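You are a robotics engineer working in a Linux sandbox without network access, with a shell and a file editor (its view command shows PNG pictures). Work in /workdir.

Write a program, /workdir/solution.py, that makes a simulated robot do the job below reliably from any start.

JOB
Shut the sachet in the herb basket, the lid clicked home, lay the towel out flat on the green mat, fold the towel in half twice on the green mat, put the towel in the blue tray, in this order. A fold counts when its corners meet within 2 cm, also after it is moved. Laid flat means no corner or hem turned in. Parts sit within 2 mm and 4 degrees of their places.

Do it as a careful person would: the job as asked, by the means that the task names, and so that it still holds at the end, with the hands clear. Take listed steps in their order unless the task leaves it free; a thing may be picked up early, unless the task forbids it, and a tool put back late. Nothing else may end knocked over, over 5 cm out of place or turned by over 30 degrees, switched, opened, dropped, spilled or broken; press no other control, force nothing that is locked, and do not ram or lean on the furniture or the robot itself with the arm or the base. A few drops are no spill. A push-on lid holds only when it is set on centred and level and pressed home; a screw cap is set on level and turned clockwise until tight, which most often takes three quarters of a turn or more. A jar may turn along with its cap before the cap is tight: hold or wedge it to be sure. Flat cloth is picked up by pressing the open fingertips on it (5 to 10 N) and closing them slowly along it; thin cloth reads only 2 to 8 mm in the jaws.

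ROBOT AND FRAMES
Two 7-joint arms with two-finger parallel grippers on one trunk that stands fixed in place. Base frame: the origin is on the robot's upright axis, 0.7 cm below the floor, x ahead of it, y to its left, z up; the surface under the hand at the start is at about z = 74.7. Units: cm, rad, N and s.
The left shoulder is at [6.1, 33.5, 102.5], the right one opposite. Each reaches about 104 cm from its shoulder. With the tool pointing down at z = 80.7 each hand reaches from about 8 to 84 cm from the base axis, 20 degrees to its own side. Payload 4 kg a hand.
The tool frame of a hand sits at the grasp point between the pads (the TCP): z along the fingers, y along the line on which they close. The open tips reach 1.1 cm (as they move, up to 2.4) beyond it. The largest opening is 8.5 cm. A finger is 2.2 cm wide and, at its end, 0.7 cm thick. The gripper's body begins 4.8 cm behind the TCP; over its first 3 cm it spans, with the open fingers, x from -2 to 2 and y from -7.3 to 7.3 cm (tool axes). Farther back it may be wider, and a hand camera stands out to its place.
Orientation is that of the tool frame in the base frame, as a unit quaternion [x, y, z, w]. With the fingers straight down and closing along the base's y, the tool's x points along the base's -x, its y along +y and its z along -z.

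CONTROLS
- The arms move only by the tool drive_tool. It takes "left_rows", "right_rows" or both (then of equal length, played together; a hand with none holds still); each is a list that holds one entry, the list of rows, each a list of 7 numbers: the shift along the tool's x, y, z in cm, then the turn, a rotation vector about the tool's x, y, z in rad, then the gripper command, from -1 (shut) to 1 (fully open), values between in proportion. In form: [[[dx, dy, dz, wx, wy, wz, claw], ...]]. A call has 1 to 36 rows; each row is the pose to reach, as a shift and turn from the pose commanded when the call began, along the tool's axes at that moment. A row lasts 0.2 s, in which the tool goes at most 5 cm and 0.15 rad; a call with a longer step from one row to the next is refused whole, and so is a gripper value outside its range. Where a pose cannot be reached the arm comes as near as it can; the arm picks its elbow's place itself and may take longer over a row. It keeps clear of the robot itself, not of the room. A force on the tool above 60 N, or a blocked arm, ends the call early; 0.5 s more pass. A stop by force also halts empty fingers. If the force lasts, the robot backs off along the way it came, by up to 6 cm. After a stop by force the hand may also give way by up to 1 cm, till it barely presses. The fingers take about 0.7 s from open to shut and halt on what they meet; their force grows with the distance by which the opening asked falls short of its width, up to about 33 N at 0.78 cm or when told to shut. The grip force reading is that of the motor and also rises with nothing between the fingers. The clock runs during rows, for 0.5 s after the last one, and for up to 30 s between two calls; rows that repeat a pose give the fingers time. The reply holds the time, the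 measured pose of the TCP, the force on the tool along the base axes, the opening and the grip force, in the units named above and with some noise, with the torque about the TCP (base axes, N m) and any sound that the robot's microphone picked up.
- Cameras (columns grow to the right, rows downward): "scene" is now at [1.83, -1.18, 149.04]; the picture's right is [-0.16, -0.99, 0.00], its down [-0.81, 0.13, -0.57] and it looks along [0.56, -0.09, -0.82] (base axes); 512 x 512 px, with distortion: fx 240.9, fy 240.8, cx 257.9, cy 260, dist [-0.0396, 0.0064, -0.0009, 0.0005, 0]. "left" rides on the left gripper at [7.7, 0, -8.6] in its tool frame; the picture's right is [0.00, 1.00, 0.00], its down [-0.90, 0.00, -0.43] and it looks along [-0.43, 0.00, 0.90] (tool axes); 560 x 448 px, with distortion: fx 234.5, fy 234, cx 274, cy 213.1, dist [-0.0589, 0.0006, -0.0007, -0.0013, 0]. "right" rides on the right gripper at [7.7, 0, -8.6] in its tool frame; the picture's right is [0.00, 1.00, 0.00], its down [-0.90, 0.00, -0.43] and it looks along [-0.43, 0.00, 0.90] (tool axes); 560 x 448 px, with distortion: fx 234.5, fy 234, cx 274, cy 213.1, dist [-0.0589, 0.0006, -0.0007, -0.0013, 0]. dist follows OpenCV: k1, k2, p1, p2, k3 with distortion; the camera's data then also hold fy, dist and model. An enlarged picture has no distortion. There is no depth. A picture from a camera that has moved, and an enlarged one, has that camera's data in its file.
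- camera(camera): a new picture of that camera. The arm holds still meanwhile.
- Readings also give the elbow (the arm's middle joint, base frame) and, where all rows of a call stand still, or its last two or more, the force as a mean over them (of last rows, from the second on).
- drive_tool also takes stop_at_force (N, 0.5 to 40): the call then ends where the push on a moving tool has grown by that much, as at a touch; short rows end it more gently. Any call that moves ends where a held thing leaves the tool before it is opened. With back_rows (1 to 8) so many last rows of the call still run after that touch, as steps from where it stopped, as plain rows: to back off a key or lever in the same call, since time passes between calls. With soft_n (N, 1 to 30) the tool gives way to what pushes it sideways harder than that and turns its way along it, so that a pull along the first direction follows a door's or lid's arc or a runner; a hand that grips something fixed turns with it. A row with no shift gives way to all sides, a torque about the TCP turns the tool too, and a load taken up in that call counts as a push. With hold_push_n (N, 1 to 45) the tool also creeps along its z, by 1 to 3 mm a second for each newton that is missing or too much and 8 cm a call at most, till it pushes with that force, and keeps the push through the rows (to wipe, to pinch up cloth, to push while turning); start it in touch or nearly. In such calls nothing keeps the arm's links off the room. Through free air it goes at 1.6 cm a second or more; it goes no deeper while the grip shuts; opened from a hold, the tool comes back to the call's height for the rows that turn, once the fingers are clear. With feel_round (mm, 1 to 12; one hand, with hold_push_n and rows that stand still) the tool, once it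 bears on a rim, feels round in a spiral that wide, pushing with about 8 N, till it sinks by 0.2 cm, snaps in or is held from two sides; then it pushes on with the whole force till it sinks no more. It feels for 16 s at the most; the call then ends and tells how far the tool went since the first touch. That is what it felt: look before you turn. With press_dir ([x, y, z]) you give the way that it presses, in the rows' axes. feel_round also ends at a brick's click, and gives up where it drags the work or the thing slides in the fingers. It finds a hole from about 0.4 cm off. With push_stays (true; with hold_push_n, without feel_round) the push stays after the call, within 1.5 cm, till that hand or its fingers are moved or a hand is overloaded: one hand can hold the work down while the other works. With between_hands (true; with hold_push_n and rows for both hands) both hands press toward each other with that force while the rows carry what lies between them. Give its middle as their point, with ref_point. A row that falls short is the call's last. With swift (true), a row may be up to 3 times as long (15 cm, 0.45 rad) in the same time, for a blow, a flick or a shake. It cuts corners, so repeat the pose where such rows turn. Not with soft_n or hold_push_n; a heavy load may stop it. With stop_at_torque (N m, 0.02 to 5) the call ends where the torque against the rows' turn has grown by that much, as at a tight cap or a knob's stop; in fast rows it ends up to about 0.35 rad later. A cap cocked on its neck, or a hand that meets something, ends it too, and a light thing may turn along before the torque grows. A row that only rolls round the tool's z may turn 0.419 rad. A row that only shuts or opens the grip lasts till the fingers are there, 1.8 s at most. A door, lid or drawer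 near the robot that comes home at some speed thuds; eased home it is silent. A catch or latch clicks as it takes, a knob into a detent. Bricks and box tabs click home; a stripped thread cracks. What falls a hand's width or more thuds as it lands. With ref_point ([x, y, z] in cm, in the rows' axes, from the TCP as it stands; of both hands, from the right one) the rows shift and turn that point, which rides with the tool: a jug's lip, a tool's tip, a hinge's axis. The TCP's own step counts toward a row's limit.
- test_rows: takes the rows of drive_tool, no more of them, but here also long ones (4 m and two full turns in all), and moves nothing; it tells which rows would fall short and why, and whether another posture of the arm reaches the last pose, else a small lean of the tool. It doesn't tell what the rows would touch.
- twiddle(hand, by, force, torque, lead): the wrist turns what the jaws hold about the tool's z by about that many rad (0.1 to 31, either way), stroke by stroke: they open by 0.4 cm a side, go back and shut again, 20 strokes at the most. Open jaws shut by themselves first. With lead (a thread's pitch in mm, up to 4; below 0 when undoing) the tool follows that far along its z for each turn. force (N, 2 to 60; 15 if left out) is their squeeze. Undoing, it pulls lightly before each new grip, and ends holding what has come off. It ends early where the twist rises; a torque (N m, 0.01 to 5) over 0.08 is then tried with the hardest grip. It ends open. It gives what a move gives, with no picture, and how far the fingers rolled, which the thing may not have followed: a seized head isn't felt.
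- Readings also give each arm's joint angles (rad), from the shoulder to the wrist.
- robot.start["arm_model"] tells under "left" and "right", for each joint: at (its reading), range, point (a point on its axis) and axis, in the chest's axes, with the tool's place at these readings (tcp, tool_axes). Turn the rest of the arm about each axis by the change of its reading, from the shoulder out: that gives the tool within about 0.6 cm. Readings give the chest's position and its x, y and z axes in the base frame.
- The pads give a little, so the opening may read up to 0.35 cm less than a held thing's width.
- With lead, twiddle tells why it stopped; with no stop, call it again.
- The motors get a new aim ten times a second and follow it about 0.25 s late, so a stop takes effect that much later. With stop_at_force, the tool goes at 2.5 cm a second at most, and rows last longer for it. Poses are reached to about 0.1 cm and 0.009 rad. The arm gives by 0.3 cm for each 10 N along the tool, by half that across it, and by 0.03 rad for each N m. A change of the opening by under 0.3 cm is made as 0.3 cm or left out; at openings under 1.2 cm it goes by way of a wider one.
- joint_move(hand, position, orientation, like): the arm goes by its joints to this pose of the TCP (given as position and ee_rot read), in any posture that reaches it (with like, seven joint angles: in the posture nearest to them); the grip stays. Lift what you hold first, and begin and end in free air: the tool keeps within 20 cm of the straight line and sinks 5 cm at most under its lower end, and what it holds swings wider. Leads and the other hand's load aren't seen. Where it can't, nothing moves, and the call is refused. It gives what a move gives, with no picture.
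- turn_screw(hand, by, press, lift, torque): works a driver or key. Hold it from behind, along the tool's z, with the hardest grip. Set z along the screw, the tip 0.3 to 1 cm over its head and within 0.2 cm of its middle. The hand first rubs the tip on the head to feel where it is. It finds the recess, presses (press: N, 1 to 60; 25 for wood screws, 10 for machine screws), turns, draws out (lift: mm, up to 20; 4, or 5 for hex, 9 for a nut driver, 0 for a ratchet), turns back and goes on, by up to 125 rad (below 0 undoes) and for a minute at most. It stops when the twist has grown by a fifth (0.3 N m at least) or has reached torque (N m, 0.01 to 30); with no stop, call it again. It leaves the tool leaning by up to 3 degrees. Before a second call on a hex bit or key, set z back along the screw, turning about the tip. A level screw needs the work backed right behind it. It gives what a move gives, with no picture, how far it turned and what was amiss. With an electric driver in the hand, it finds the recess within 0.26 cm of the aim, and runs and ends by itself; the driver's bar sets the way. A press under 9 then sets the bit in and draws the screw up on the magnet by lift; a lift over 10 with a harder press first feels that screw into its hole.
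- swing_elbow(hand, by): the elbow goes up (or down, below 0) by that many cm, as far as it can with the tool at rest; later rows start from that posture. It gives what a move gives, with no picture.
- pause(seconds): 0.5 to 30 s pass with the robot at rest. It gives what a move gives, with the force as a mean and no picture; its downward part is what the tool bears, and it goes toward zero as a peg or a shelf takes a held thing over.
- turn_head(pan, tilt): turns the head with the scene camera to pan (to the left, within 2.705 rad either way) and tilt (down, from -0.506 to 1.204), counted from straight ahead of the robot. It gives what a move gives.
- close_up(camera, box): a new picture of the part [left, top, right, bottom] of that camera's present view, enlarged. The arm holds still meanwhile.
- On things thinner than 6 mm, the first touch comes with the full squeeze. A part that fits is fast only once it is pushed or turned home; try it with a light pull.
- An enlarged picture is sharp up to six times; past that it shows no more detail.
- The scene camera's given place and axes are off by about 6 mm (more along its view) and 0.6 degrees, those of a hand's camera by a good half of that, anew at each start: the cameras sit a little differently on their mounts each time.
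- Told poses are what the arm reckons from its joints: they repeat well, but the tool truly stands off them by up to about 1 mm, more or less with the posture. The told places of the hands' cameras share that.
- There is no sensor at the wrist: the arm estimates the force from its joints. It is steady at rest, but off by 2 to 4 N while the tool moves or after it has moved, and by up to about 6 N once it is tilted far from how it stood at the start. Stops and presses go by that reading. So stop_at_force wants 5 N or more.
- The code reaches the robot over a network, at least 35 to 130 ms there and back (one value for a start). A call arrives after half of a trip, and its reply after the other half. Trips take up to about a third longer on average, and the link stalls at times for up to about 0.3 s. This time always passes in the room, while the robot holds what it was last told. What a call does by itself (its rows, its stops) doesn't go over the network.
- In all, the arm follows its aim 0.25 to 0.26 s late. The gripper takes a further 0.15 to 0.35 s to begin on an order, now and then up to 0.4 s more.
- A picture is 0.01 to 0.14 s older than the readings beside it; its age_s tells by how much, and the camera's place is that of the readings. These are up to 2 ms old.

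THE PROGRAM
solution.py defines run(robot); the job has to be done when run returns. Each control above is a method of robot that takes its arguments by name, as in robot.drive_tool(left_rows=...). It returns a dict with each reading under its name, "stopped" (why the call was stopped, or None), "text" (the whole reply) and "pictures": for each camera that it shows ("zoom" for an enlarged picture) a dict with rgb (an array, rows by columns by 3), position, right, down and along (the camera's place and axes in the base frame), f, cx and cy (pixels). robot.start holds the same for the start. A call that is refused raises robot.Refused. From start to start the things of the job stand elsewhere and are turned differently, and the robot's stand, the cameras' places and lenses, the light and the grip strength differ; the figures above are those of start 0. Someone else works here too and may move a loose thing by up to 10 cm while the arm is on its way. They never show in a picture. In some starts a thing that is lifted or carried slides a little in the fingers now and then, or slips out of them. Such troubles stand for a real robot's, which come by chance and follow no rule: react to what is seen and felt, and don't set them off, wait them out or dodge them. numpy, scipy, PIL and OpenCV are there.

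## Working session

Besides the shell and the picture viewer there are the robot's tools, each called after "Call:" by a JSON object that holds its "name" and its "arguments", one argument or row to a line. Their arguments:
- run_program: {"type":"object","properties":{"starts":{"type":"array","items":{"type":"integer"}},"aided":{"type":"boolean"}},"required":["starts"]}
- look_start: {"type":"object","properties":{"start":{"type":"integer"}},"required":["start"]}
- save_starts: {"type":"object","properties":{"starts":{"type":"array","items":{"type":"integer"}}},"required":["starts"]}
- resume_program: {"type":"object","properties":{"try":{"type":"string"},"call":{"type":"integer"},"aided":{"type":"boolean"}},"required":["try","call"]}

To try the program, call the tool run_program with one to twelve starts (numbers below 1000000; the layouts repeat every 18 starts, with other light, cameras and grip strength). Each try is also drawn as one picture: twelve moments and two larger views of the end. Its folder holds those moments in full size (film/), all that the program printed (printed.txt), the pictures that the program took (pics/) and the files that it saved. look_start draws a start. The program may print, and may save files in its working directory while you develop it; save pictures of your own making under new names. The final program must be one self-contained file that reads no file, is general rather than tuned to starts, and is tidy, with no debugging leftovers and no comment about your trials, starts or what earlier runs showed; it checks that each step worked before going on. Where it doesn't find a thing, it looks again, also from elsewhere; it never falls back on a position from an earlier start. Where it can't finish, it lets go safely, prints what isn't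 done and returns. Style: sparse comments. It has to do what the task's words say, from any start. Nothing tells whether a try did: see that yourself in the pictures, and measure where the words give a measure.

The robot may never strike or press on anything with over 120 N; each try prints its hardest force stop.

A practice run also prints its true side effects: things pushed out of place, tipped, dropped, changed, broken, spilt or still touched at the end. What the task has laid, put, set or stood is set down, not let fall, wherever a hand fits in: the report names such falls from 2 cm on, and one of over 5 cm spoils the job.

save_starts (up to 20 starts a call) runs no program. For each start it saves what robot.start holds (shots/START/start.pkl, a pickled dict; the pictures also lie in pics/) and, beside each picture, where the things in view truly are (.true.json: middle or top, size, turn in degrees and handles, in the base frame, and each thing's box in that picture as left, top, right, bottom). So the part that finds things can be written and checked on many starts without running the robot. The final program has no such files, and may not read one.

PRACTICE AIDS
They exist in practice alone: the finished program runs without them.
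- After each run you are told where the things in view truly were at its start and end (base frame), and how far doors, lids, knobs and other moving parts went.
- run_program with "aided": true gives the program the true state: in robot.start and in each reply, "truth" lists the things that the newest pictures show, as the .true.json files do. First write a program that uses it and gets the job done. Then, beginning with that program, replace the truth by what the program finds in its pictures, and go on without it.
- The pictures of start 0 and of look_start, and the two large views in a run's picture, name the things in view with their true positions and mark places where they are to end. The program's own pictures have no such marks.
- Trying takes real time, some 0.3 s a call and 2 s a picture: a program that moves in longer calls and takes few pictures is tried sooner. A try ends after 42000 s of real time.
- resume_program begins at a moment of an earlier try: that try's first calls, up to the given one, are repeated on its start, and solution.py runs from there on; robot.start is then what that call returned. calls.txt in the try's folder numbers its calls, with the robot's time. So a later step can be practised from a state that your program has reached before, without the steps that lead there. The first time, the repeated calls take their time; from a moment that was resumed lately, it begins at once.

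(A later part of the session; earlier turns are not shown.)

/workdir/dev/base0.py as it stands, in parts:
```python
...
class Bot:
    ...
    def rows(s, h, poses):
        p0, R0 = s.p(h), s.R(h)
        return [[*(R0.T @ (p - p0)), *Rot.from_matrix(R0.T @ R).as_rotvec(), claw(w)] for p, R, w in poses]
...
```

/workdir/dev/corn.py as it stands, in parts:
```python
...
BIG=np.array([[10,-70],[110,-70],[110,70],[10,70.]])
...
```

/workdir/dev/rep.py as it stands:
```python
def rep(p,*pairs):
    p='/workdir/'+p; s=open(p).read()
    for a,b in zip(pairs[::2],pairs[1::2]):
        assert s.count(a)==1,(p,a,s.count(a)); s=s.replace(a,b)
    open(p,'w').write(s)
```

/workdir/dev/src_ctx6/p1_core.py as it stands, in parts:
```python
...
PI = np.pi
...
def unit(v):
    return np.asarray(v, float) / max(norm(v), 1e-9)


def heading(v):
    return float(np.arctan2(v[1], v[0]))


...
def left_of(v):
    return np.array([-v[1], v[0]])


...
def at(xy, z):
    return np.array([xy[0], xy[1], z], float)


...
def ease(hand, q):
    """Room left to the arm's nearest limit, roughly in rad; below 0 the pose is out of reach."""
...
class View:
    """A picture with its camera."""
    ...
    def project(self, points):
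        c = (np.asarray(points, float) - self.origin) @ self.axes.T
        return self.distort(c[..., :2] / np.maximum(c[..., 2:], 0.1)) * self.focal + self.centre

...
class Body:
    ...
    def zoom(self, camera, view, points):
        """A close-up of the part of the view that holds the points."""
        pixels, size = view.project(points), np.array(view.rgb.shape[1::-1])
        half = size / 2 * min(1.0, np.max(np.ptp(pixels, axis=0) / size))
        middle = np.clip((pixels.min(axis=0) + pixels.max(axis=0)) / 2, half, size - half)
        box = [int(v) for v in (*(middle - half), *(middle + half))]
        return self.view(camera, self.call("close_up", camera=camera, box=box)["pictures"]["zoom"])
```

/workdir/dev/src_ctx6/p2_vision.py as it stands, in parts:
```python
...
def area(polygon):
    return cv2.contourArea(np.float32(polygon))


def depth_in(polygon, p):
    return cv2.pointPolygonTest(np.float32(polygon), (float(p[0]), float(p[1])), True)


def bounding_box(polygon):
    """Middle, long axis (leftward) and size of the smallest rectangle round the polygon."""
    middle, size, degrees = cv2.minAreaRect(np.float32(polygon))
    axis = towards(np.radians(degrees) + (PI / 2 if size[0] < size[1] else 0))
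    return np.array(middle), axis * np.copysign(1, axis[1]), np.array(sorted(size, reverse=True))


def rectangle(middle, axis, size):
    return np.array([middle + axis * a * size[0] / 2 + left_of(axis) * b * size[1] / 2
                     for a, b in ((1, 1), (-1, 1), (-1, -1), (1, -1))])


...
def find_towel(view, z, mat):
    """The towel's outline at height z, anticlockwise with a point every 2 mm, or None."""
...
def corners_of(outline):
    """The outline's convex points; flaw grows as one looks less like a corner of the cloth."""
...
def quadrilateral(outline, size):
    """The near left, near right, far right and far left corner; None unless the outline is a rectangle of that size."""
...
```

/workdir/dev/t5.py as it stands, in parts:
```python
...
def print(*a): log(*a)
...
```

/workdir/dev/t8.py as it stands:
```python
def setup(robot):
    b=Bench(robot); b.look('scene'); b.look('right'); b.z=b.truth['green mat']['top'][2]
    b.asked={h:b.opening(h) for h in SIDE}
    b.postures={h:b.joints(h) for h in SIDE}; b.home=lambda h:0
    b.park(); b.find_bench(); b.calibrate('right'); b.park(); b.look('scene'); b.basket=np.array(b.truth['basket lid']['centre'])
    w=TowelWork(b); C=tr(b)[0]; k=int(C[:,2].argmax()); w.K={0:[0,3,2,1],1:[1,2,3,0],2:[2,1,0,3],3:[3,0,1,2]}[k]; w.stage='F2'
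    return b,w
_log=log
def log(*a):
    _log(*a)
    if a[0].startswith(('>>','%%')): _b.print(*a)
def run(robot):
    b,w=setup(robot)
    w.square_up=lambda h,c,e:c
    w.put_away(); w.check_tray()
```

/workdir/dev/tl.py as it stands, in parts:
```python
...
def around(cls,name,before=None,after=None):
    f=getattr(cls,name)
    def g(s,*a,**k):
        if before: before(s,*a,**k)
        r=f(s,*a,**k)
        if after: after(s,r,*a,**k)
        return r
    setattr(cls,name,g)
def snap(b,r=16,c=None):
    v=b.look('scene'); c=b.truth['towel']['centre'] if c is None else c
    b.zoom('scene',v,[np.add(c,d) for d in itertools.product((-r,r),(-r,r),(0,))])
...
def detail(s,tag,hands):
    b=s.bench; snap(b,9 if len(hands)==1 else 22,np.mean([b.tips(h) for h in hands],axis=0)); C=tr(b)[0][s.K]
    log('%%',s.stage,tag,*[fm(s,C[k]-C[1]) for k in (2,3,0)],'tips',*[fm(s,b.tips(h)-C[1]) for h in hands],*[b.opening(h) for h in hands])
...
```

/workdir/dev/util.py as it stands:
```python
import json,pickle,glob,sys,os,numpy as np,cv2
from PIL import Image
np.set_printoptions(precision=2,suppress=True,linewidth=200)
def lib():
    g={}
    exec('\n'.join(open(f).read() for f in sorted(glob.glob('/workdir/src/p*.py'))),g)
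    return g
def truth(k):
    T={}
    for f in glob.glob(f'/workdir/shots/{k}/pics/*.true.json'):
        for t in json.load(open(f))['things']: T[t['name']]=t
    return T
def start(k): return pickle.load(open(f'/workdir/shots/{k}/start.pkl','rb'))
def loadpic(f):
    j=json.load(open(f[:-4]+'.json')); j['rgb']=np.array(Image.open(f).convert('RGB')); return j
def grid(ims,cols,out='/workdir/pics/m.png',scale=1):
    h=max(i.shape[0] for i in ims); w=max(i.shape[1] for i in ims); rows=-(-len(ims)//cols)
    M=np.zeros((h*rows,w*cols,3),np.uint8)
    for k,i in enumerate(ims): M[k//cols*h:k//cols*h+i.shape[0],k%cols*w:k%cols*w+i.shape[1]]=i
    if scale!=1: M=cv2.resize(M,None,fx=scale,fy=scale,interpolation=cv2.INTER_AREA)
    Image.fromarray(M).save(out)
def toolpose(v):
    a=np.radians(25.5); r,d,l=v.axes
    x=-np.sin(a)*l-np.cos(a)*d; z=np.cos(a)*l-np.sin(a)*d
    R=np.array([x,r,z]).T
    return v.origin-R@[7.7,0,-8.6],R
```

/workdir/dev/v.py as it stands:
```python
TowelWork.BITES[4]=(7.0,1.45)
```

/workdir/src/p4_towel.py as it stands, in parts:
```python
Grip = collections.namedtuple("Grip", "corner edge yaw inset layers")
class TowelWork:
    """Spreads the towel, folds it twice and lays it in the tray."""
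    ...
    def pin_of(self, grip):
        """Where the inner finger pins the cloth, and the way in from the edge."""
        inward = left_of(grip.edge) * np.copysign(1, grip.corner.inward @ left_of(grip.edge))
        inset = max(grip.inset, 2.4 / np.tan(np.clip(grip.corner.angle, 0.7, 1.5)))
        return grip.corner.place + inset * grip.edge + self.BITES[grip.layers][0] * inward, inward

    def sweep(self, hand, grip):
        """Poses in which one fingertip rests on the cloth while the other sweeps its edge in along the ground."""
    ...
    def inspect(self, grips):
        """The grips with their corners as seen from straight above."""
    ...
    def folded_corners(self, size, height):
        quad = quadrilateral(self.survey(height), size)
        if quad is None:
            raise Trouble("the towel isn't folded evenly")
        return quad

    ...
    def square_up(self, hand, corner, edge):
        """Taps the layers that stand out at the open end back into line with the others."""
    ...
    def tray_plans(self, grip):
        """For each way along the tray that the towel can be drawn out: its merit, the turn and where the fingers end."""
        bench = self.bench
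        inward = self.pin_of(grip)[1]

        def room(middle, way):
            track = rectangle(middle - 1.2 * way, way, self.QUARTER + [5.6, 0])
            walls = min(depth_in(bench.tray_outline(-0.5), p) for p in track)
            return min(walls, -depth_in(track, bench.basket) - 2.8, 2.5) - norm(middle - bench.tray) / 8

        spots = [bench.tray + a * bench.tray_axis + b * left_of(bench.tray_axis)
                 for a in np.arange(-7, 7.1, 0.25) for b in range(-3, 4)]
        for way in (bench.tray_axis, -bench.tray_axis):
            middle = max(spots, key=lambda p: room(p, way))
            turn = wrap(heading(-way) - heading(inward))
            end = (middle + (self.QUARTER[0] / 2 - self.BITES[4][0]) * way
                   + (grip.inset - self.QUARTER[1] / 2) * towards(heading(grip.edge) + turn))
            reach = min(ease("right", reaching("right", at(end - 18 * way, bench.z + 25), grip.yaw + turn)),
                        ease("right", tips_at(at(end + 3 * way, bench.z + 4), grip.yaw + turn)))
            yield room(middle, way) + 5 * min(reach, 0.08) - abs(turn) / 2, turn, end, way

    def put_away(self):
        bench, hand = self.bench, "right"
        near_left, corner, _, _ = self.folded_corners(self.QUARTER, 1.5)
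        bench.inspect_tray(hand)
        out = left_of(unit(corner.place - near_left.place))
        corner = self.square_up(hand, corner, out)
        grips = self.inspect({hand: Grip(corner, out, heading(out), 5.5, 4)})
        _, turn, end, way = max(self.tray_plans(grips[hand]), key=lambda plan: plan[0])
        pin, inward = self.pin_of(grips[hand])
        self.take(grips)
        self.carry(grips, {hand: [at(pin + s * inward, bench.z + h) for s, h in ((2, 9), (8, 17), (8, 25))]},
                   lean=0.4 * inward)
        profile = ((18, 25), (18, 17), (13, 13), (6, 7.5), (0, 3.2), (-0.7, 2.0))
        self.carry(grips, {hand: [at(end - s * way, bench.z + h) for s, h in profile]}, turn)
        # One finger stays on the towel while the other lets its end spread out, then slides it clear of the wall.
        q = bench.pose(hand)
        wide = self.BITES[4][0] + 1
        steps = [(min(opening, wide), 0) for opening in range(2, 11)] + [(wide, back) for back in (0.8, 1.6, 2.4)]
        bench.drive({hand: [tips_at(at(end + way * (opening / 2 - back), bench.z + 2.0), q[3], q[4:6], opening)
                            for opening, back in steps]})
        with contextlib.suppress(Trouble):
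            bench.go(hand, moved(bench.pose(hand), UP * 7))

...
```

Call:
{"name": "resume_program", "arguments": {
  "try": "054_start43",
  "call": 157,
  "aided": true
}}

```text
start 43: the program ran to its end; ended at 357 s after 32 calls; force stops 0; side effects: none; picture: runs/056_start43/film.png
truly, at the start (base frame, cm): herb sachet middle [67.3, -38.3, 76.2], turned -97.0 degrees; basket lid middle [68.0, -30.5, 75.9], turned -97.0 degrees; towel middle [52.1, 21.5, 76.4], its own corners [[63.2, 23.1, 74.5], [58.0, 14.1, 74.5], [57.4, 16.6, 79.1], [47.1, 34.4, 74.4]], 26% lying open; green mat top [67.0, -8.7, 74.2], turned -85.0 degrees; return tray top [54.4, -36.5, 74.6], turned -97.0 degrees; blue tray middle [54.4, -36.5, 75.9], turned -97.0 degrees; herb basket middle [66.6, -45.7, 76.8], turned -97.0 degrees
truly, at the end (base frame, cm): herb sachet middle [67.2, -46.1, 76.6], turned -93.0 degrees; basket lid middle [67.2, -45.9, 79.5], turned -96.0 degrees; towel middle [51.0, -34.2, 75.8], its own corners [[60.3, -41.6, 76.3], [60.6, -41.9, 74.8], [59.9, -41.0, 74.9], [58.5, -40.7, 74.8]], 26% lying open; green mat top [67.0, -8.7, 74.2], turned -85.0 degrees; return tray top [54.4, -36.5, 74.6], turned -97.0 degrees; blue tray middle [54.4, -36.5, 75.9], turned -97.0 degrees; herb basket middle [67.2, -45.9, 76.8], turned -93.0 degrees
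>> F2 (-0.1 0.7 0.5)(-0.9 1.2 0.6)(-0.3 0.9 2.3) max 1.5 top 3.7 [20.6 15.5]
>> o 1.4
%% T grip (0.3 1.2 0.6) (-0.4 2.0 0.8) (-0.6 1.0 6.3) tips (4.0 -1.0 0.3) 1.4
>> T (-0.2 1.4 0.1)(-1.0 2.2 0.0)(-0.8 1.9 1.5) max 2.4 top 3.7 [21.4 15.6]
real 1042
```

Call:
{"name": "resume_program", "arguments": {
  "try": "054_start41",
  "call": 161,
  "aided": true
}}

```text
start 41: the program ran to its end; ended at 346 s after 32 calls; force stops 0; side effects: none; picture: runs/057_start41/film.png
truly, at the start (base frame, cm): herb sachet middle [65.0, -36.1, 75.1], turned -7.0 degrees; basket lid middle [57.3, -35.3, 74.9], turned -7.0 degrees; towel middle [41.6, 4.1, 75.4], its own corners [[51.3, 8.1, 74.1], [48.9, -1.1, 73.4], [48.0, 0.7, 76.2], [35.2, 16.4, 73.8]], 24% lying open; green mat top [70.6, -17.7, 73.1], turned -76.0 degrees; return tray top [63.2, -48.9, 73.5], turned -7.0 degrees; blue tray middle [63.2, -48.9, 74.9], turned -7.0 degrees; herb basket middle [72.4, -36.8, 75.7], turned -7.0 degrees
truly, at the end (base frame, cm): herb sachet middle [72.8, -36.7, 75.5], turned -7.0 degrees; basket lid middle [72.7, -36.7, 78.5], turned -7.0 degrees; towel middle [59.1, -51.9, 74.7], its own corners [[51.4, -60.8, 74.3], [51.0, -59.2, 73.8], [50.6, -59.5, 75.4], [50.1, -59.6, 74.3]], 27% lying open; green mat top [70.6, -17.7, 73.1], turned -76.0 degrees; return tray top [63.2, -48.9, 73.5], turned -7.0 degrees; blue tray middle [63.2, -48.9, 74.9], turned -7.0 degrees
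>> F2 (0.3 1.3 0.6)(-1.0 -0.2 0.6)(-0.2 -0.5 1.8) max 2.0 top 4.1 [20.7 15.6]
>> o 1.77
%% T grip (0.4 0.4 0.0) (-0.7 1.6 1.4) (-1.2 0.8 6.3) tips (3.7 -1.4 0.7) 1.77
>> T (0.4 1.6 0.5)(-0.9 0.4 0.5)(-0.4 0.3 1.6) max 1.8 top 4.0 [20.2 15.6]
real 687
```

Call:
{"name": "resume_program", "arguments": {
  "try": "054_start36",
  "call": 253,
  "aided": true
}}

```text
start 36: the program ran to its end; ended at 583 s after 32 calls; force stops 0; side effects: none; picture: runs/058_start36/film.png
truly, at the start (base frame, cm): herb sachet middle [60.9, -36.9, 75.3], turned -93.0 degrees; basket lid middle [61.1, -29.1, 75.0], turned -93.0 degrees; towel middle [52.4, 12.3, 75.7], its own corners [[62.6, 17.8, 76.3], [58.8, 6.2, 73.6], [58.5, 8.3, 74.2], [40.7, 23.3, 73.6]], 26% lying open; green mat top [67.2, -9.8, 73.3], turned -93.0 degrees; return tray top [48.0, -36.0, 73.7], turned -93.0 degrees; blue tray middle [48.0, -36.0, 75.0], turned -93.0 degrees; herb basket middle [60.8, -44.3, 75.9], turned -93.0 degrees
truly, at the end (base frame, cm): herb sachet middle [61.3, -44.2, 75.7], turned -92.0 degrees; basket lid middle [61.1, -44.3, 78.6], turned -92.0 degrees; towel middle [44.5, -33.7, 74.9], its own corners [[54.6, -41.0, 74.3], [54.1, -40.8, 75.3], [52.8, -39.5, 74.0], [54.0, -39.8, 74.0]], 27% lying open; green mat top [67.2, -9.8, 73.3], turned -93.0 degrees; return tray top [48.0, -36.0, 73.7], turned -93.0 degrees; blue tray middle [48.0, -36.0, 75.0], turned -93.0 degrees; herb basket middle [61.1, -44.3, 75.9], turned -92.0 degrees
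>> F2 (-0.0 0.7 0.4)(-1.1 1.8 0.2)(-0.9 1.3 1.5) max 2.1 top 3.6 [20.7 15.6]
>> o 1.44
%% T grip (0.1 0.3 0.7) (-0.6 1.3 0.1) (-1.0 0.9 2.7) tips (4.0 -1.7 0.3) 1.44
>> T (-0.3 1.2 0.0)(-1.5 1.8 0.3)(-1.3 1.3 1.3) max 2.3 top 3.6 [21.2 15.9]
real 1323
```

```bash
cd /workdir && for r in 03{0,1,2,3,4,5,6,7,8,9} 040; do f=$(ls runs/${r}_*/solution.py | head -1); echo "== $r $(ls -d runs/${r}_* | wc -l) $(grep -c put_away $f)"; done | tr '\n' ' '; f=$(ls runs/040_*/solution.py | head -1); sed -n '/def put_away/,/^    def [a-z]*_*[a-z]*(self):/p' $f | head -32; grep -H -E '^>> (F2|T)' runs/040_*/log.txt | cut -c10-140; REG=1 python3 dev/corr.py 048 050 052 053 | tail -7
```

```text
== 030 3 0 == 031 4 0 == 032 4 0 == 033 6 0 == 034 12 0 == 035 1 0 == 036 8 0 == 037 1 0 == 038 1 0 == 039 1 0 == 040 10 2     def put_away(self, near_left, near_right, far_right, far_left):
        bench, hand = self.bench, "right"
        edge = unit(far_right.place - near_right.place + far_left.place - near_left.place)
        _, grip, turn, tail, way = min(self.tray_plans(near_right, edge), key=lambda plan: plan[0])
        pin, inward = self.pin_of(self.take({hand: grip})[hand])
        if bench.opening(hand) < 1.0:
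            raise Trouble("the fingers didn't get all the layers")
        self.carry({hand: [at(pin + 4 * inward, bench.z + 10), at(pin + 5 * inward, bench.z + 19)]},
                   {hand: grip.yaw}, 0.4 * inward)
        profile = ((-7, 24), (-7, 16.5), (0, 15), (4.5, 12), (8.5, 7.5), (12.3, 2.3))
        self.carry({hand: [at(tail + s * way, bench.z + h) for s, h in profile]}, {hand: grip.yaw + turn}, -0.45 * way, 2.5)
        q = bench.pose(hand)
        bench.drive({hand: [moved(q, at(way * 2.5 * u, 0), 7 * u) for u in (0.33, 0.67, 1, 1, 1)]})
        bench.go(hand, reaching(hand, bench.tips(hand) + at(2 * way, 8), q[3], q[4:6], 7))

# ---- dev hooks
import time as _time, traceback as _tb, builtins as _b
_T0=_time.time()
np.set_printoptions(precision=2,suppress=True,linewidth=200)
_LOG=open('log.txt','w',buffering=1)
def log(*a): _b.print(*a,file=_LOG)
def print(*a): _b.print(*a); log(*a)
_call=Body.call
Body.n=0; Body.truth={}; VERBOSE=False
def call(s,control,**k):
    s.n+=1
    out=_call(s,control,**k)
    if out.get('truth'): s.truth={**s.truth,**{t['name']:t for t in out['truth']}}
    if control not in('camera','close_up'):
        l=s.state
        hs=[h for h in SIDE if h+'_rows' in k or k.get('hand')==h]
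        extra=[x.replace("the force on the tool changed by as much as was asked","FORCE").split("; the commanded")[0][:170] for x in l['text'].split('\n') if x and not x.startswith(('left_','right_','time','chest','head','left joints','right joints','truth'))]
start0/log.txt:>> F2 (0.4 0.2 0.4)(0.6 1.3 1.0)(-0.1 0.4 1.7) max 1.4 top 3.6 [21.64 17.08]
start0/log.txt:>> T max 1.8 [0.6 1.2 0.7] top 4.4
start10/log.txt:>> F2 (0.4 0.5 0.4)(-0.3 3.0 0.3)(-0.2 2.7 1.4) max 3.0 top 3.1 [21.69 16.33]
start10/log.txt:>> T max 3.6 [0.8 3.6 2.2] top 3.8
start11/log.txt:>> F2 (0.3 -0.2 0.6)(1.4 1.0 1.3)(-0.7 -0.5 2.2) max 2.6 top 4.2 [21.6  16.64]
start11/log.txt:>> T max 2.2 [1.1 2.2 2.1] top 5.4
start13/log.txt:>> F2 (0.5 0.9 0.3)(-1.2 2.9 0.0)(-0.8 2.5 1.5) max 3.1 top 3.1 [21.9  16.12]
start13/log.txt:>> T max 4.7 [0.7 4.7 3.2] top 4.0
start15/log.txt:>> F2 (1.7 0.6 1.1)(0.4 -1.5 1.6)(-0.6 -2.7 1.8) max 4.0 top 4.2 [21.34 16.71]
start3/log.txt:>> F2 (0.2 0.6 0.5)(-0.9 3.2 0.1)(-0.8 2.7 1.6) max 3.4 top 3.3 [22.23 16.48]
start3/log.txt:>> T max 3.9 [2.2 3.9 2. ] top 4.4
start4/log.txt:>> F2 (0.5 0.5 0.4)(-0.3 2.6 0.2)(-0.8 1.6 1.6) max 2.6 top 3.2 [22.09 16.28]
start4/log.txt:>> T max 4.2 [3.4 1.4 4.2] top 4.1
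Dout [-0.21  0.66 -0.08  0.22 -0.05] sd 0.47 0.24 44
Dal [ 1.85  0.25 -0.86 -0.09  0.22] sd 0.38 0.23 44
Sout [-0.48  0.23  0.37  0.67 -0.26] sd 0.53 0.27 44
Sal [ 0.01 -0.01  0.04 -0.    0.93] sd 0.32 0.07 44
topo [ 0.21 -0.35 -0.09  0.03  0.07] sd 0.34 0.27 44
topa [-0.43 -0.21  0.4  -0.29  0.18] sd 0.38 0.27 44
[1.   0.35 0.95 0.7  0.16] [0.   0.55 0.31 0.55 0.33]
```

```bash
cd /workdir && cp -r src dev/src_ctx7a && PYTHONPATH=dev python3 - <<'E'
from rep import rep
rep('src/p4_towel.py',
'track = rectangle(middle - 1.2 * way, way, self.QUARTER + [5.6, 0])','track = rectangle(middle - 1.2 * way, way, (depth + 5.6, width))',
'''        inward = self.pin_of(grip)[1]

        def room(middle''','''        inward, (width, depth) = self.pin_of(grip)[1], self.QUARTER

        def room(middle''',
'(self.QUARTER[0] / 2 - self.BITES','(depth / 2 - self.BITES','grip.inset - self.QUARTER[1] / 2','grip.inset - width / 2',
'at(end - 18 * way, bench.z + 25)','at(end - 13 * way, bench.z + 22)',
'''        out = left_of(unit(corner.place - near_left.place))
        corner = self.square_up(hand, corner, out)
        grips = self.inspect({hand: Grip(corner, out, heading(out), 5.5, 4)})
        _, turn, end, way = max(self.tray_plans(grips[hand]), key=lambda plan: plan[0])
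''','''        edge = unit(near_left.place - corner.place)
        grip = max((Grip(corner, edge, heading(edge) - k * PI, INSET, 4) for k in (0, 1)),
                   key=lambda grip: max(plan[0] for plan in self.tray_plans(grip)))
        grips = self.inspect({hand: grip})
        _, turn, end, way = max(self.tray_plans(grips[hand]), key=lambda plan: plan[0])
''',
'''            reach = min(ease("right", reaching''','''            reach = min(ease("right", self.sweep("right", grip)[0]),
                        ease("right", reaching''',
'((2, 9), (8, 17), (8, 25))','((2, 8), (6, 14), (6, 22))',
'((18, 25), (18, 17), (13, 13), (6, 7.5), (0, 3.2), (-0.7, 2.0))','((13, 22), (13, 13), (9, 9.5), (4.5, 6), (0, 3.2), (-0.7, 2.0))')
E
cat >> dev/t8.py <<'E'
def _carried(w,r,grips,*a,**k): detail(w,'held',grips); snap(w.bench,16)
around(TowelWork,'carry',None,_carried)
E
echo 'INSET=7.5; TowelWork.BITES[4]=(6.2,1.45)' > dev/v.py; dev/mk.sh dev/tl.py dev/t8.py dev/v.py
```

```text
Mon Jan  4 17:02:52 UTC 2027
```

Call:
{"name": "resume_program", "arguments": {
  "try": "054_start36",
  "call": 253,
  "aided": true
}}

```text
start 36: the program ran to its end; ended at 560 s after 20 calls; force stops 0; side effects: none; picture: runs/059_start36/film.png
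truly, at the start (base frame, cm): herb sachet middle [60.9, -36.9, 75.3], turned -93.0 degrees; basket lid middle [61.1, -29.1, 75.0], turned -93.0 degrees; towel middle [52.4, 12.3, 75.7], its own corners [[62.6, 17.8, 76.3], [58.8, 6.2, 73.6], [58.5, 8.3, 74.2], [40.7, 23.3, 73.6]], 26% lying open; green mat top [67.2, -9.8, 73.3], turned -93.0 degrees; return tray top [48.0, -36.0, 73.7], turned -93.0 degrees; blue tray middle [48.0, -36.0, 75.0], turned -93.0 degrees; herb basket middle [60.8, -44.3, 75.9], turned -93.0 degrees
truly, at the end (base frame, cm): basket lid middle [61.1, -44.3, 78.6], turned -92.0 degrees; towel middle [43.5, -2.9, 74.5], its own corners [[34.8, -11.9, 73.8], [35.1, -11.4, 75.1], [36.1, -10.2, 73.6], [36.0, -10.9, 74.0]], 28% lying open; green mat top [67.2, -9.8, 73.3], turned -93.0 degrees; return tray top [48.0, -36.0, 73.7], turned -93.0 degrees; blue tray middle [48.0, -36.0, 75.0], turned -93.0 degrees; herb basket middle [61.1, -44.3, 75.9], turned -92.0 degrees
>> F2 (-0.0 0.7 0.4)(-1.1 1.8 0.2)(-0.9 1.3 1.5) max 2.1 top 3.6 [20.7 15.6]
#20 t=559.6 | R [37.52, -7.06, 82.15] F[0.0, -0.4, -0.7] o=7.4 g=0.1 right hand out of reach, approached as far as the arm can: row 3 (row 3: joint 1 at its end (1 is at the shoulder); short by 2.3 cm and 0.035 rad)
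EXC Trouble('a move ended early: out of reach') [('run', 1238), ('put_away', 1082), ('g', 1172), ('take', 856), ('move', 259)]
real 22
```

Call:
{"name": "resume_program", "arguments": {
  "try": "054_start41",
  "call": 161,
  "aided": true
}}

```text
start 41: the program ran to its end; ended at 347 s after 40 calls; force stops 0; side effects: none; picture: runs/060_start41/film.png
truly, at the start (base frame, cm): herb sachet middle [65.0, -36.1, 75.1], turned -7.0 degrees; basket lid middle [57.3, -35.3, 74.9], turned -7.0 degrees; towel middle [41.6, 4.1, 75.4], its own corners [[51.3, 8.1, 74.1], [48.9, -1.1, 73.4], [48.0, 0.7, 76.2], [35.2, 16.4, 73.8]], 24% lying open; green mat top [70.6, -17.7, 73.1], turned -76.0 degrees; return tray top [63.2, -48.9, 73.5], turned -7.0 degrees; blue tray middle [63.2, -48.9, 74.9], turned -7.0 degrees; herb basket middle [72.4, -36.8, 75.7], turned -7.0 degrees
truly, at the end (base frame, cm): basket lid middle [72.7, -36.7, 78.5], turned -7.0 degrees; towel middle [60.6, -51.4, 74.8], its own corners [[51.2, -44.9, 74.4], [52.4, -43.3, 73.8], [53.2, -42.9, 75.2], [52.7, -42.6, 73.9]], 26% lying open; green mat top [70.6, -17.7, 73.1], turned -76.0 degrees; return tray top [63.2, -48.9, 73.5], turned -7.0 degrees; blue tray middle [63.2, -48.9, 74.9], turned -7.0 degrees
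>> F2 (0.3 1.3 0.6)(-1.0 -0.2 0.6)(-0.2 -0.5 1.8) max 2.0 top 4.1 [20.7 15.6]
>> o 1.43
%% T grip (0.2 1.6 1.6) (-0.7 -0.3 2.0) (0.2 -0.4 3.6) tips (4.7 -6.0 0.6) 1.43
%% T held (0.6 1.6 0.7) (-0.3 0.1 1.4) (0.9 0.3 3.3) tips (4.5 -6.2 0.5) 1.4
%% T held (-2.6 1.5 1.3) (1.1 -0.0 2.4) (1.0 1.3 4.4) tips (5.9 4.7 1.1) 1.25
>> T (1.6 1.2 0.6)(-0.7 -0.3 0.1)(-0.4 -0.8 1.4) max 2.8 top 4.5 [19.7 16.1]
real 134
```

Call:
{"name": "resume_program", "arguments": {
  "try": "054_start43",
  "call": 157,
  "aided": true
}}

```text
start 43: the program ran to its end; ended at 309 s after 2 calls; force stops 0; side effects: none; picture: runs/061_start43/film.png
truly, at the start (base frame, cm): herb sachet middle [67.3, -38.3, 76.2], turned -97.0 degrees; basket lid middle [68.0, -30.5, 75.9], turned -97.0 degrees; towel middle [52.1, 21.5, 76.4], its own corners [[63.2, 23.1, 74.5], [58.0, 14.1, 74.5], [57.4, 16.6, 79.1], [47.1, 34.4, 74.4]], 26% lying open; green mat top [67.0, -8.7, 74.2], turned -85.0 degrees; return tray top [54.4, -36.5, 74.6], turned -97.0 degrees; blue tray middle [54.4, -36.5, 75.9], turned -97.0 degrees; herb basket middle [66.6, -45.7, 76.8], turned -97.0 degrees
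truly, at the end (base frame, cm): towel middle [43.7, 0.1, 75.4], its own corners [[35.8, -8.4, 76.7], [35.2, -8.6, 75.0], [36.0, -8.2, 74.9], [36.2, -7.5, 74.4]], 27% lying open; return tray top [54.4, -36.5, 74.6], turned -97.0 degrees; blue tray middle [54.4, -36.5, 75.9], turned -97.0 degrees
EXC KeyError('green mat') [('run', 1245), ('run', 1236), ('setup', 1225)]
real 1
```

```bash
cd /workdir && cat > dev/lastz.py <<'E'
import glob,cv2,numpy as np,os,sys
idx=[int(k) for k in sys.argv[1].split(',')]; rows=[]
for r in sys.argv[2:]:
    fs=sorted(glob.glob(f'runs/{r}*/pics/*zoom.png'),key=lambda p:int(os.path.basename(p).split('_')[0]))
    ims=[]
    for k in idx:
        im=cv2.resize(cv2.imread(fs[k]),(340,340)); cv2.putText(im,r+' '+os.path.basename(fs[k]),(2,16),0,0.5,(255,255,255),1); ims.append(im)
    rows.append(np.hstack(ims))
cv2.imwrite('pics/m.png',np.vstack(rows))
E
rm pics/m.png; python3 dev/lastz.py -6,-4,-2,-1 059 060 061
```

```text
Traceback (most recent call last):
  File "/workdir/dev/lastz.py", line 7, in <module>
    im=cv2.resize(cv2.imread(fs[k]),(340,340)); cv2.putText(im,r+' '+os.path.basename(fs[k]),(2,16),0,0.5,(255,255,255),1); ims.append(im)
                             ~~^^^
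IndexError: list index out of range
```

View /workdir/pics/m.png

```text
The path /workdir/pics/m.png does not exist. Please provide a valid path.
```

```bash
cd /workdir && python3 dev/lastz.py -6,-5,-4,-3,-2,-1 060 && sed -i "s/b.z=b.truth\['green mat'\]\['top'\]\[2\]/b.z=b.truth['return tray']['top'][2]-0.4/" dev/t8.py
```

```text
(no output)
```

View /workdir/pics/m.png

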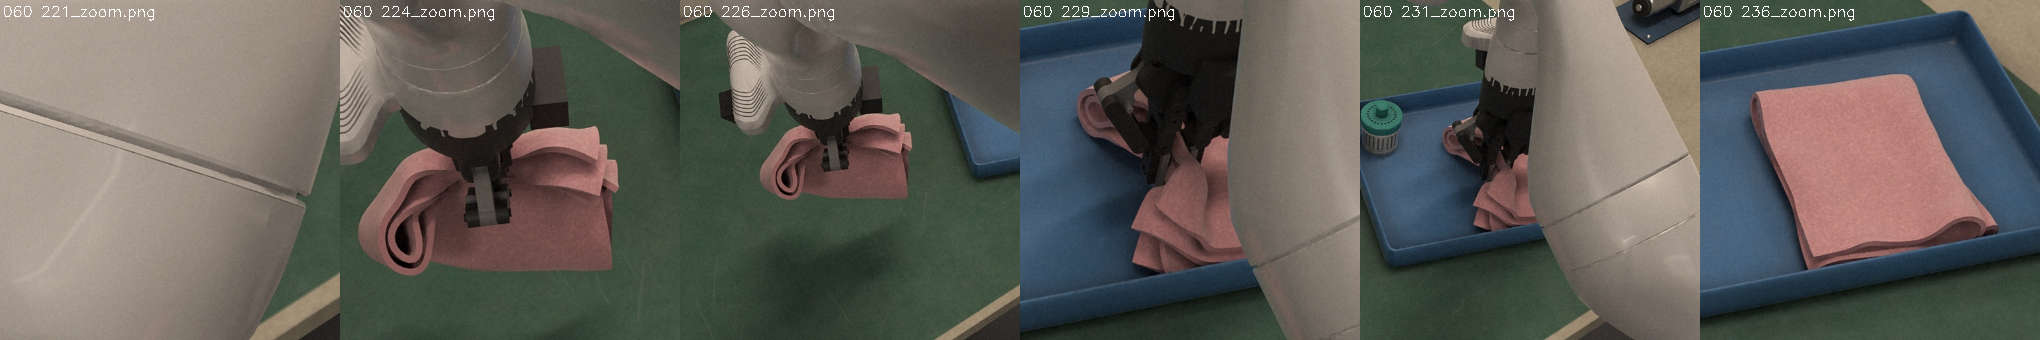

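```bash
cd /workdir && cp -r src dev/src_longside && cp dev/src_ctx7a/* src/ && PYTHONPATH=dev python3 - <<'E'
from rep import rep
rep('src/p4_towel.py',
'''        near_left, corner, _, _ = self.folded_corners(self.QUARTER, 1.5)''','''        corner, near_right, _, _ = self.folded_corners(self.QUARTER, 1.5)''',
'''        out = left_of(unit(corner.place - near_left.place))
        corner = self.square_up(hand, corner, out)
        grips = self.inspect({hand: Grip(corner, out, heading(out), 5.5, 4)})
''','''        out = left_of(unit(near_right.place - corner.place))
        grips = self.inspect({hand: Grip(corner, out, heading(out), INSET, 4)})
''',
'((18, 25), (18, 17), (13, 13), (6, 7.5), (0, 3.2), (-0.7, 2.0))','PROFILE')
E
echo 'INSET=7.0; TowelWork.BITES[4]=(5.0,1.45); PROFILE=((22, 25), (22, 20), (15, 13), (8, 7), (3, 3.0), (0, 2.0))' > dev/v.py; dev/mk.sh dev/tl.py dev/t8.py dev/v.py
```

```text
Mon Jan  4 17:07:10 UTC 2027
```

Call:
{"name": "resume_program", "arguments": {
  "try": "054_start41",
  "call": 161,
  "aided": true
}}

```text
start 41: the program ran to its end; ended at 299 s after 2 calls; force stops 0; side effects: none; picture: runs/062_start41/film.png
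truly, at the start (base frame, cm): herb sachet middle [65.0, -36.1, 75.1], turned -7.0 degrees; basket lid middle [57.3, -35.3, 74.9], turned -7.0 degrees; towel middle [41.6, 4.1, 75.4], its own corners [[51.3, 8.1, 74.1], [48.9, -1.1, 73.4], [48.0, 0.7, 76.2], [35.2, 16.4, 73.8]], 24% lying open; green mat top [70.6, -17.7, 73.1], turned -76.0 degrees; return tray top [63.2, -48.9, 73.5], turned -7.0 degrees; blue tray middle [63.2, -48.9, 74.9], turned -7.0 degrees; herb basket middle [72.4, -36.8, 75.7], turned -7.0 degrees
truly, at the end (base frame, cm): towel middle [44.5, -7.3, 74.4], its own corners [[36.5, -16.5, 74.0], [36.3, -15.2, 73.4], [36.1, -14.7, 75.2], [35.3, -14.9, 74.0]], 27% lying open; green mat top [70.6, -17.7, 73.1], turned -76.0 degrees
EXC KeyError('return tray') [('run', 1242), ('run', 1233), ('setup', 1222)]
real 2
```

Call:
{"name": "resume_program", "arguments": {
  "try": "054_start43",
  "call": 157,
  "aided": true
}}

```text
start 43: the program ran to its end; ended at 358 s after 40 calls; force stops 0; side effects: none; picture: runs/063_start43/film.png
truly, at the start (base frame, cm): herb sachet middle [67.3, -38.3, 76.2], turned -97.0 degrees; basket lid middle [68.0, -30.5, 75.9], turned -97.0 degrees; towel middle [52.1, 21.5, 76.4], its own corners [[63.2, 23.1, 74.5], [58.0, 14.1, 74.5], [57.4, 16.6, 79.1], [47.1, 34.4, 74.4]], 26% lying open; green mat top [67.0, -8.7, 74.2], turned -85.0 degrees; return tray top [54.4, -36.5, 74.6], turned -97.0 degrees; blue tray middle [54.4, -36.5, 75.9], turned -97.0 degrees; herb basket middle [66.6, -45.7, 76.8], turned -97.0 degrees
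truly, at the end (base frame, cm): basket lid middle [67.2, -45.9, 79.5], turned -96.0 degrees; towel middle [51.8, -32.2, 75.8], its own corners [[43.1, -23.7, 76.1], [41.4, -24.3, 74.8], [43.4, -24.8, 74.8], [46.7, -24.1, 74.8]], 27% lying open; green mat top [67.0, -8.7, 74.2], turned -85.0 degrees; return tray top [54.4, -36.5, 74.6], turned -97.0 degrees; blue tray middle [54.4, -36.5, 75.9], turned -97.0 degrees; herb basket middle [67.2, -45.9, 76.8], turned -93.0 degrees
>> F2 (-0.1 0.7 0.5)(-0.9 1.2 0.6)(-0.3 0.9 2.3) max 1.5 top 3.7 [20.6 15.5]
>> o 1.12
%% T grip (-0.1 0.8 0.5) (-0.9 1.3 0.6) (-0.2 0.6 2.4) tips (6.5 -14.4 0.7) 1.12
%% T held (-0.1 0.8 0.1) (-0.3 1.4 0.2) (-0.9 2.8 2.2) tips (4.7 1.9 17.1) 1.04
%% T held (-3.3 0.9 0.0) (-5.4 0.6 0.0) (-3.6 -0.1 1.3) tips (11.2 7.5 1.4) 0.96
>> T (1.0 3.2 0.0)(0.6 5.3 0.0)(-0.1 3.6 1.3) max 5.3 top 4.1 [22.5 14.8]
real 129
```

```bash
cd /workdir && rm pics/m.png; python3 dev/lastz.py -6,-4,-2,-1 062 063
```

```text
Traceback (most recent call last):
  File "/workdir/dev/lastz.py", line 7, in <module>
    im=cv2.resize(cv2.imread(fs[k]),(340,340)); cv2.putText(im,r+' '+os.path.basename(fs[k]),(2,16),0,0.5,(255,255,255),1); ims.append(im)
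                             ~~^^^
IndexError: list index out of range
```

View /workdir/pics/m.png

```text
The path /workdir/pics/m.png does not exist. Please provide a valid path.
```

```bash
cd /workdir && python3 dev/lastz.py -6,-4,-3,-2,-1 063; sed -i "s/b.z=b.truth\['return tray'\]\['top'\]\[2\]-0.4/b.z=b.truth['green mat']['top'][2] if 'green mat' in b.truth else b.truth['return tray']['top'][2]-0.4/" dev/t8.py
```

```text
(no output)
```

View /workdir/pics/m.png

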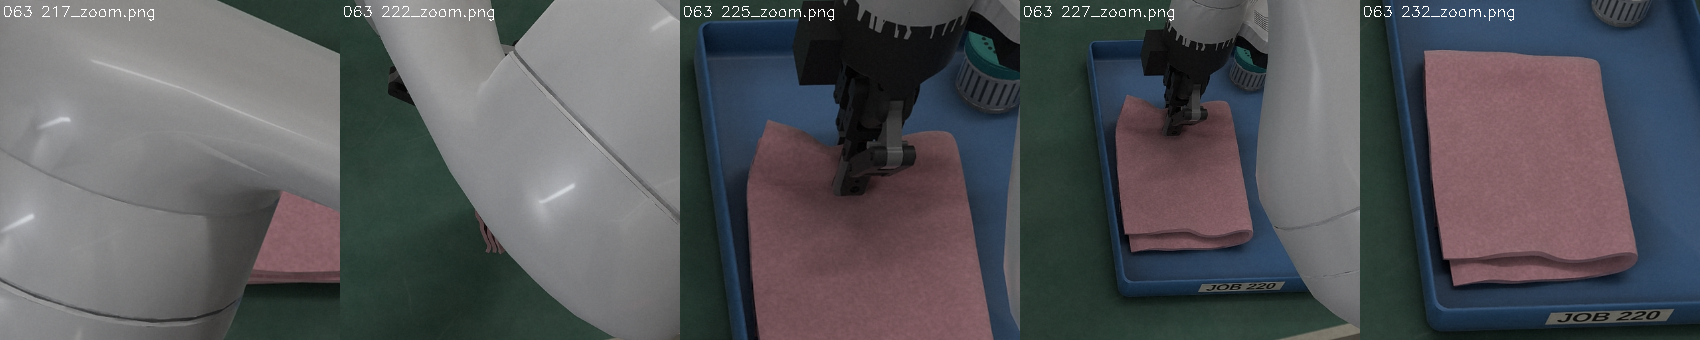

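```bash
cd /workdir && cp dev/src_ctx7a/* src/ && cat > dev/fin.py <<'E'
import sys; sys.path.insert(0,'/workdir/dev')
from corn import *
Z={36:73.3,37:74,38:73.6,39:73.6,41:73.1,42:73,43:74.2,44:74.9,45:73.7,46:73.3,47:74.4}
for d in sorted(glob.glob('runs/05[34]_*')):
    s=int(d.split('start')[1])
    if s==40: continue
    z=Z.get(s) or float(re.search(r'^z ([\d.]+)',open(d+'/log.txt').read(),re.M).group(1))
    fs=sorted(glob.glob(d+'/pics/*zoom.png'),key=lambda p:int(os.path.basename(p).split('_')[0]))
    f=fs[-1 if s in Z else -2]
    o=find_towel(View(loadpic(f)),z+2,BIG); b=bounding_box(o)
    print(d[5:],b[2].round(1),round(area(o)/b[2].prod(),2),quadrilateral(o,TowelWork.QUARTER) is not None,round(max(-depth_in(o,p) for p in rectangle(*b)),1),end=' || ')
print()
for s in (36,43,38,46,45):
    fs=sorted(glob.glob(f'runs/054_start{s}/pics/*left.png'),key=lambda p:int(os.path.basename(p).split('_')[0]))
    v=View(loadpic(fs[-1])); o=find_towel(v,Z[s]+0.45,BIG)
    print(s,[(c.place.round(1),round(c.flaw,1)) for c in corners_of(o) if 20<v.project(at(c.place,Z[s]))[1] and v.project(at(c.place,Z[s]))[0]<450])
E
python3 dev/fin.py; ls runs/054_start39/pics | grep zoom | tail -16 | tr '\n' ' '
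```

```text
053_start0 [21.6 15.9] 0.92 True 1.3 || 053_start11 [20.4 15.3] 0.94 True 1.3 || 053_start12 [20.6 14.7] 0.94 True 1.0 || 053_start13 [20.9 16. ] 0.92 True 1.6 || 053_start14 [20.6 15.7] 0.94 True 1.2 || 053_start15 [20.3 15.9] 0.9 True 0.9 || 053_start16 [21.7 15.5] 0.92 True 1.3 || 053_start17 [21.1 15.5] 0.94 True 1.4 || 053_start2 [21.  15.6] 0.95 True 0.7 || 053_start4 [21.3 15.4] 0.95 True 1.3 || 053_start7 [22.5 15.7] 0.89 True 1.7 || 053_start9 [20.7 15.5] 0.94 True 1.4 || 054_start36 [21.3 15.6] 0.92 True 1.9 || 054_start37 [20.2 15.4] 0.96 True 0.6 || 054_start38 [21.2 15.8] 0.92 True 1.3 || 054_start39 [20.  16.5] 0.93 True 1.4 || 054_start41 [21.2 15.5] 0.85 False 2.3 || 054_start42 [20.5 16. ] 0.92 True 1.4 || 054_start43 [22.  15.4] 0.89 True 1.8 || 054_start44 [20.6 15.8] 0.91 True 1.3 || 054_start45 [21.7 16.4] 0.91 False 2.4 || 054_start46 [20.2 15.7] 0.94 True 0.8 || 054_start47 [21.5 15.3] 0.93 True 1.4 || 
36 [(array([40.7, 28.9]), np.float64(2.3)), (array([38.6, 27.4]), np.float64(2.0))]
43 [(array([41.1, 32.2]), np.float64(1.6))]
38 [(array([39.6, 29.4]), np.float64(0.3))]
46 [(array([38.1, 45.6]), np.float64(1.4))]
45 [(array([40.7, 28.8]), np.float64(2.5)), (array([38.4, 27. ]), np.float64(2.3))]
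254_zoom.json 254_zoom.png 269_zoom.json 269_zoom.png 284_zoom.json 284_zoom.png 300_zoom.json 300_zoom.png 316_zoom.json 316_zoom.png 336_zoom.json 336_zoom.png 350_zoom.json 350_zoom.png 376_zoom.json 376_zoom.png 
```

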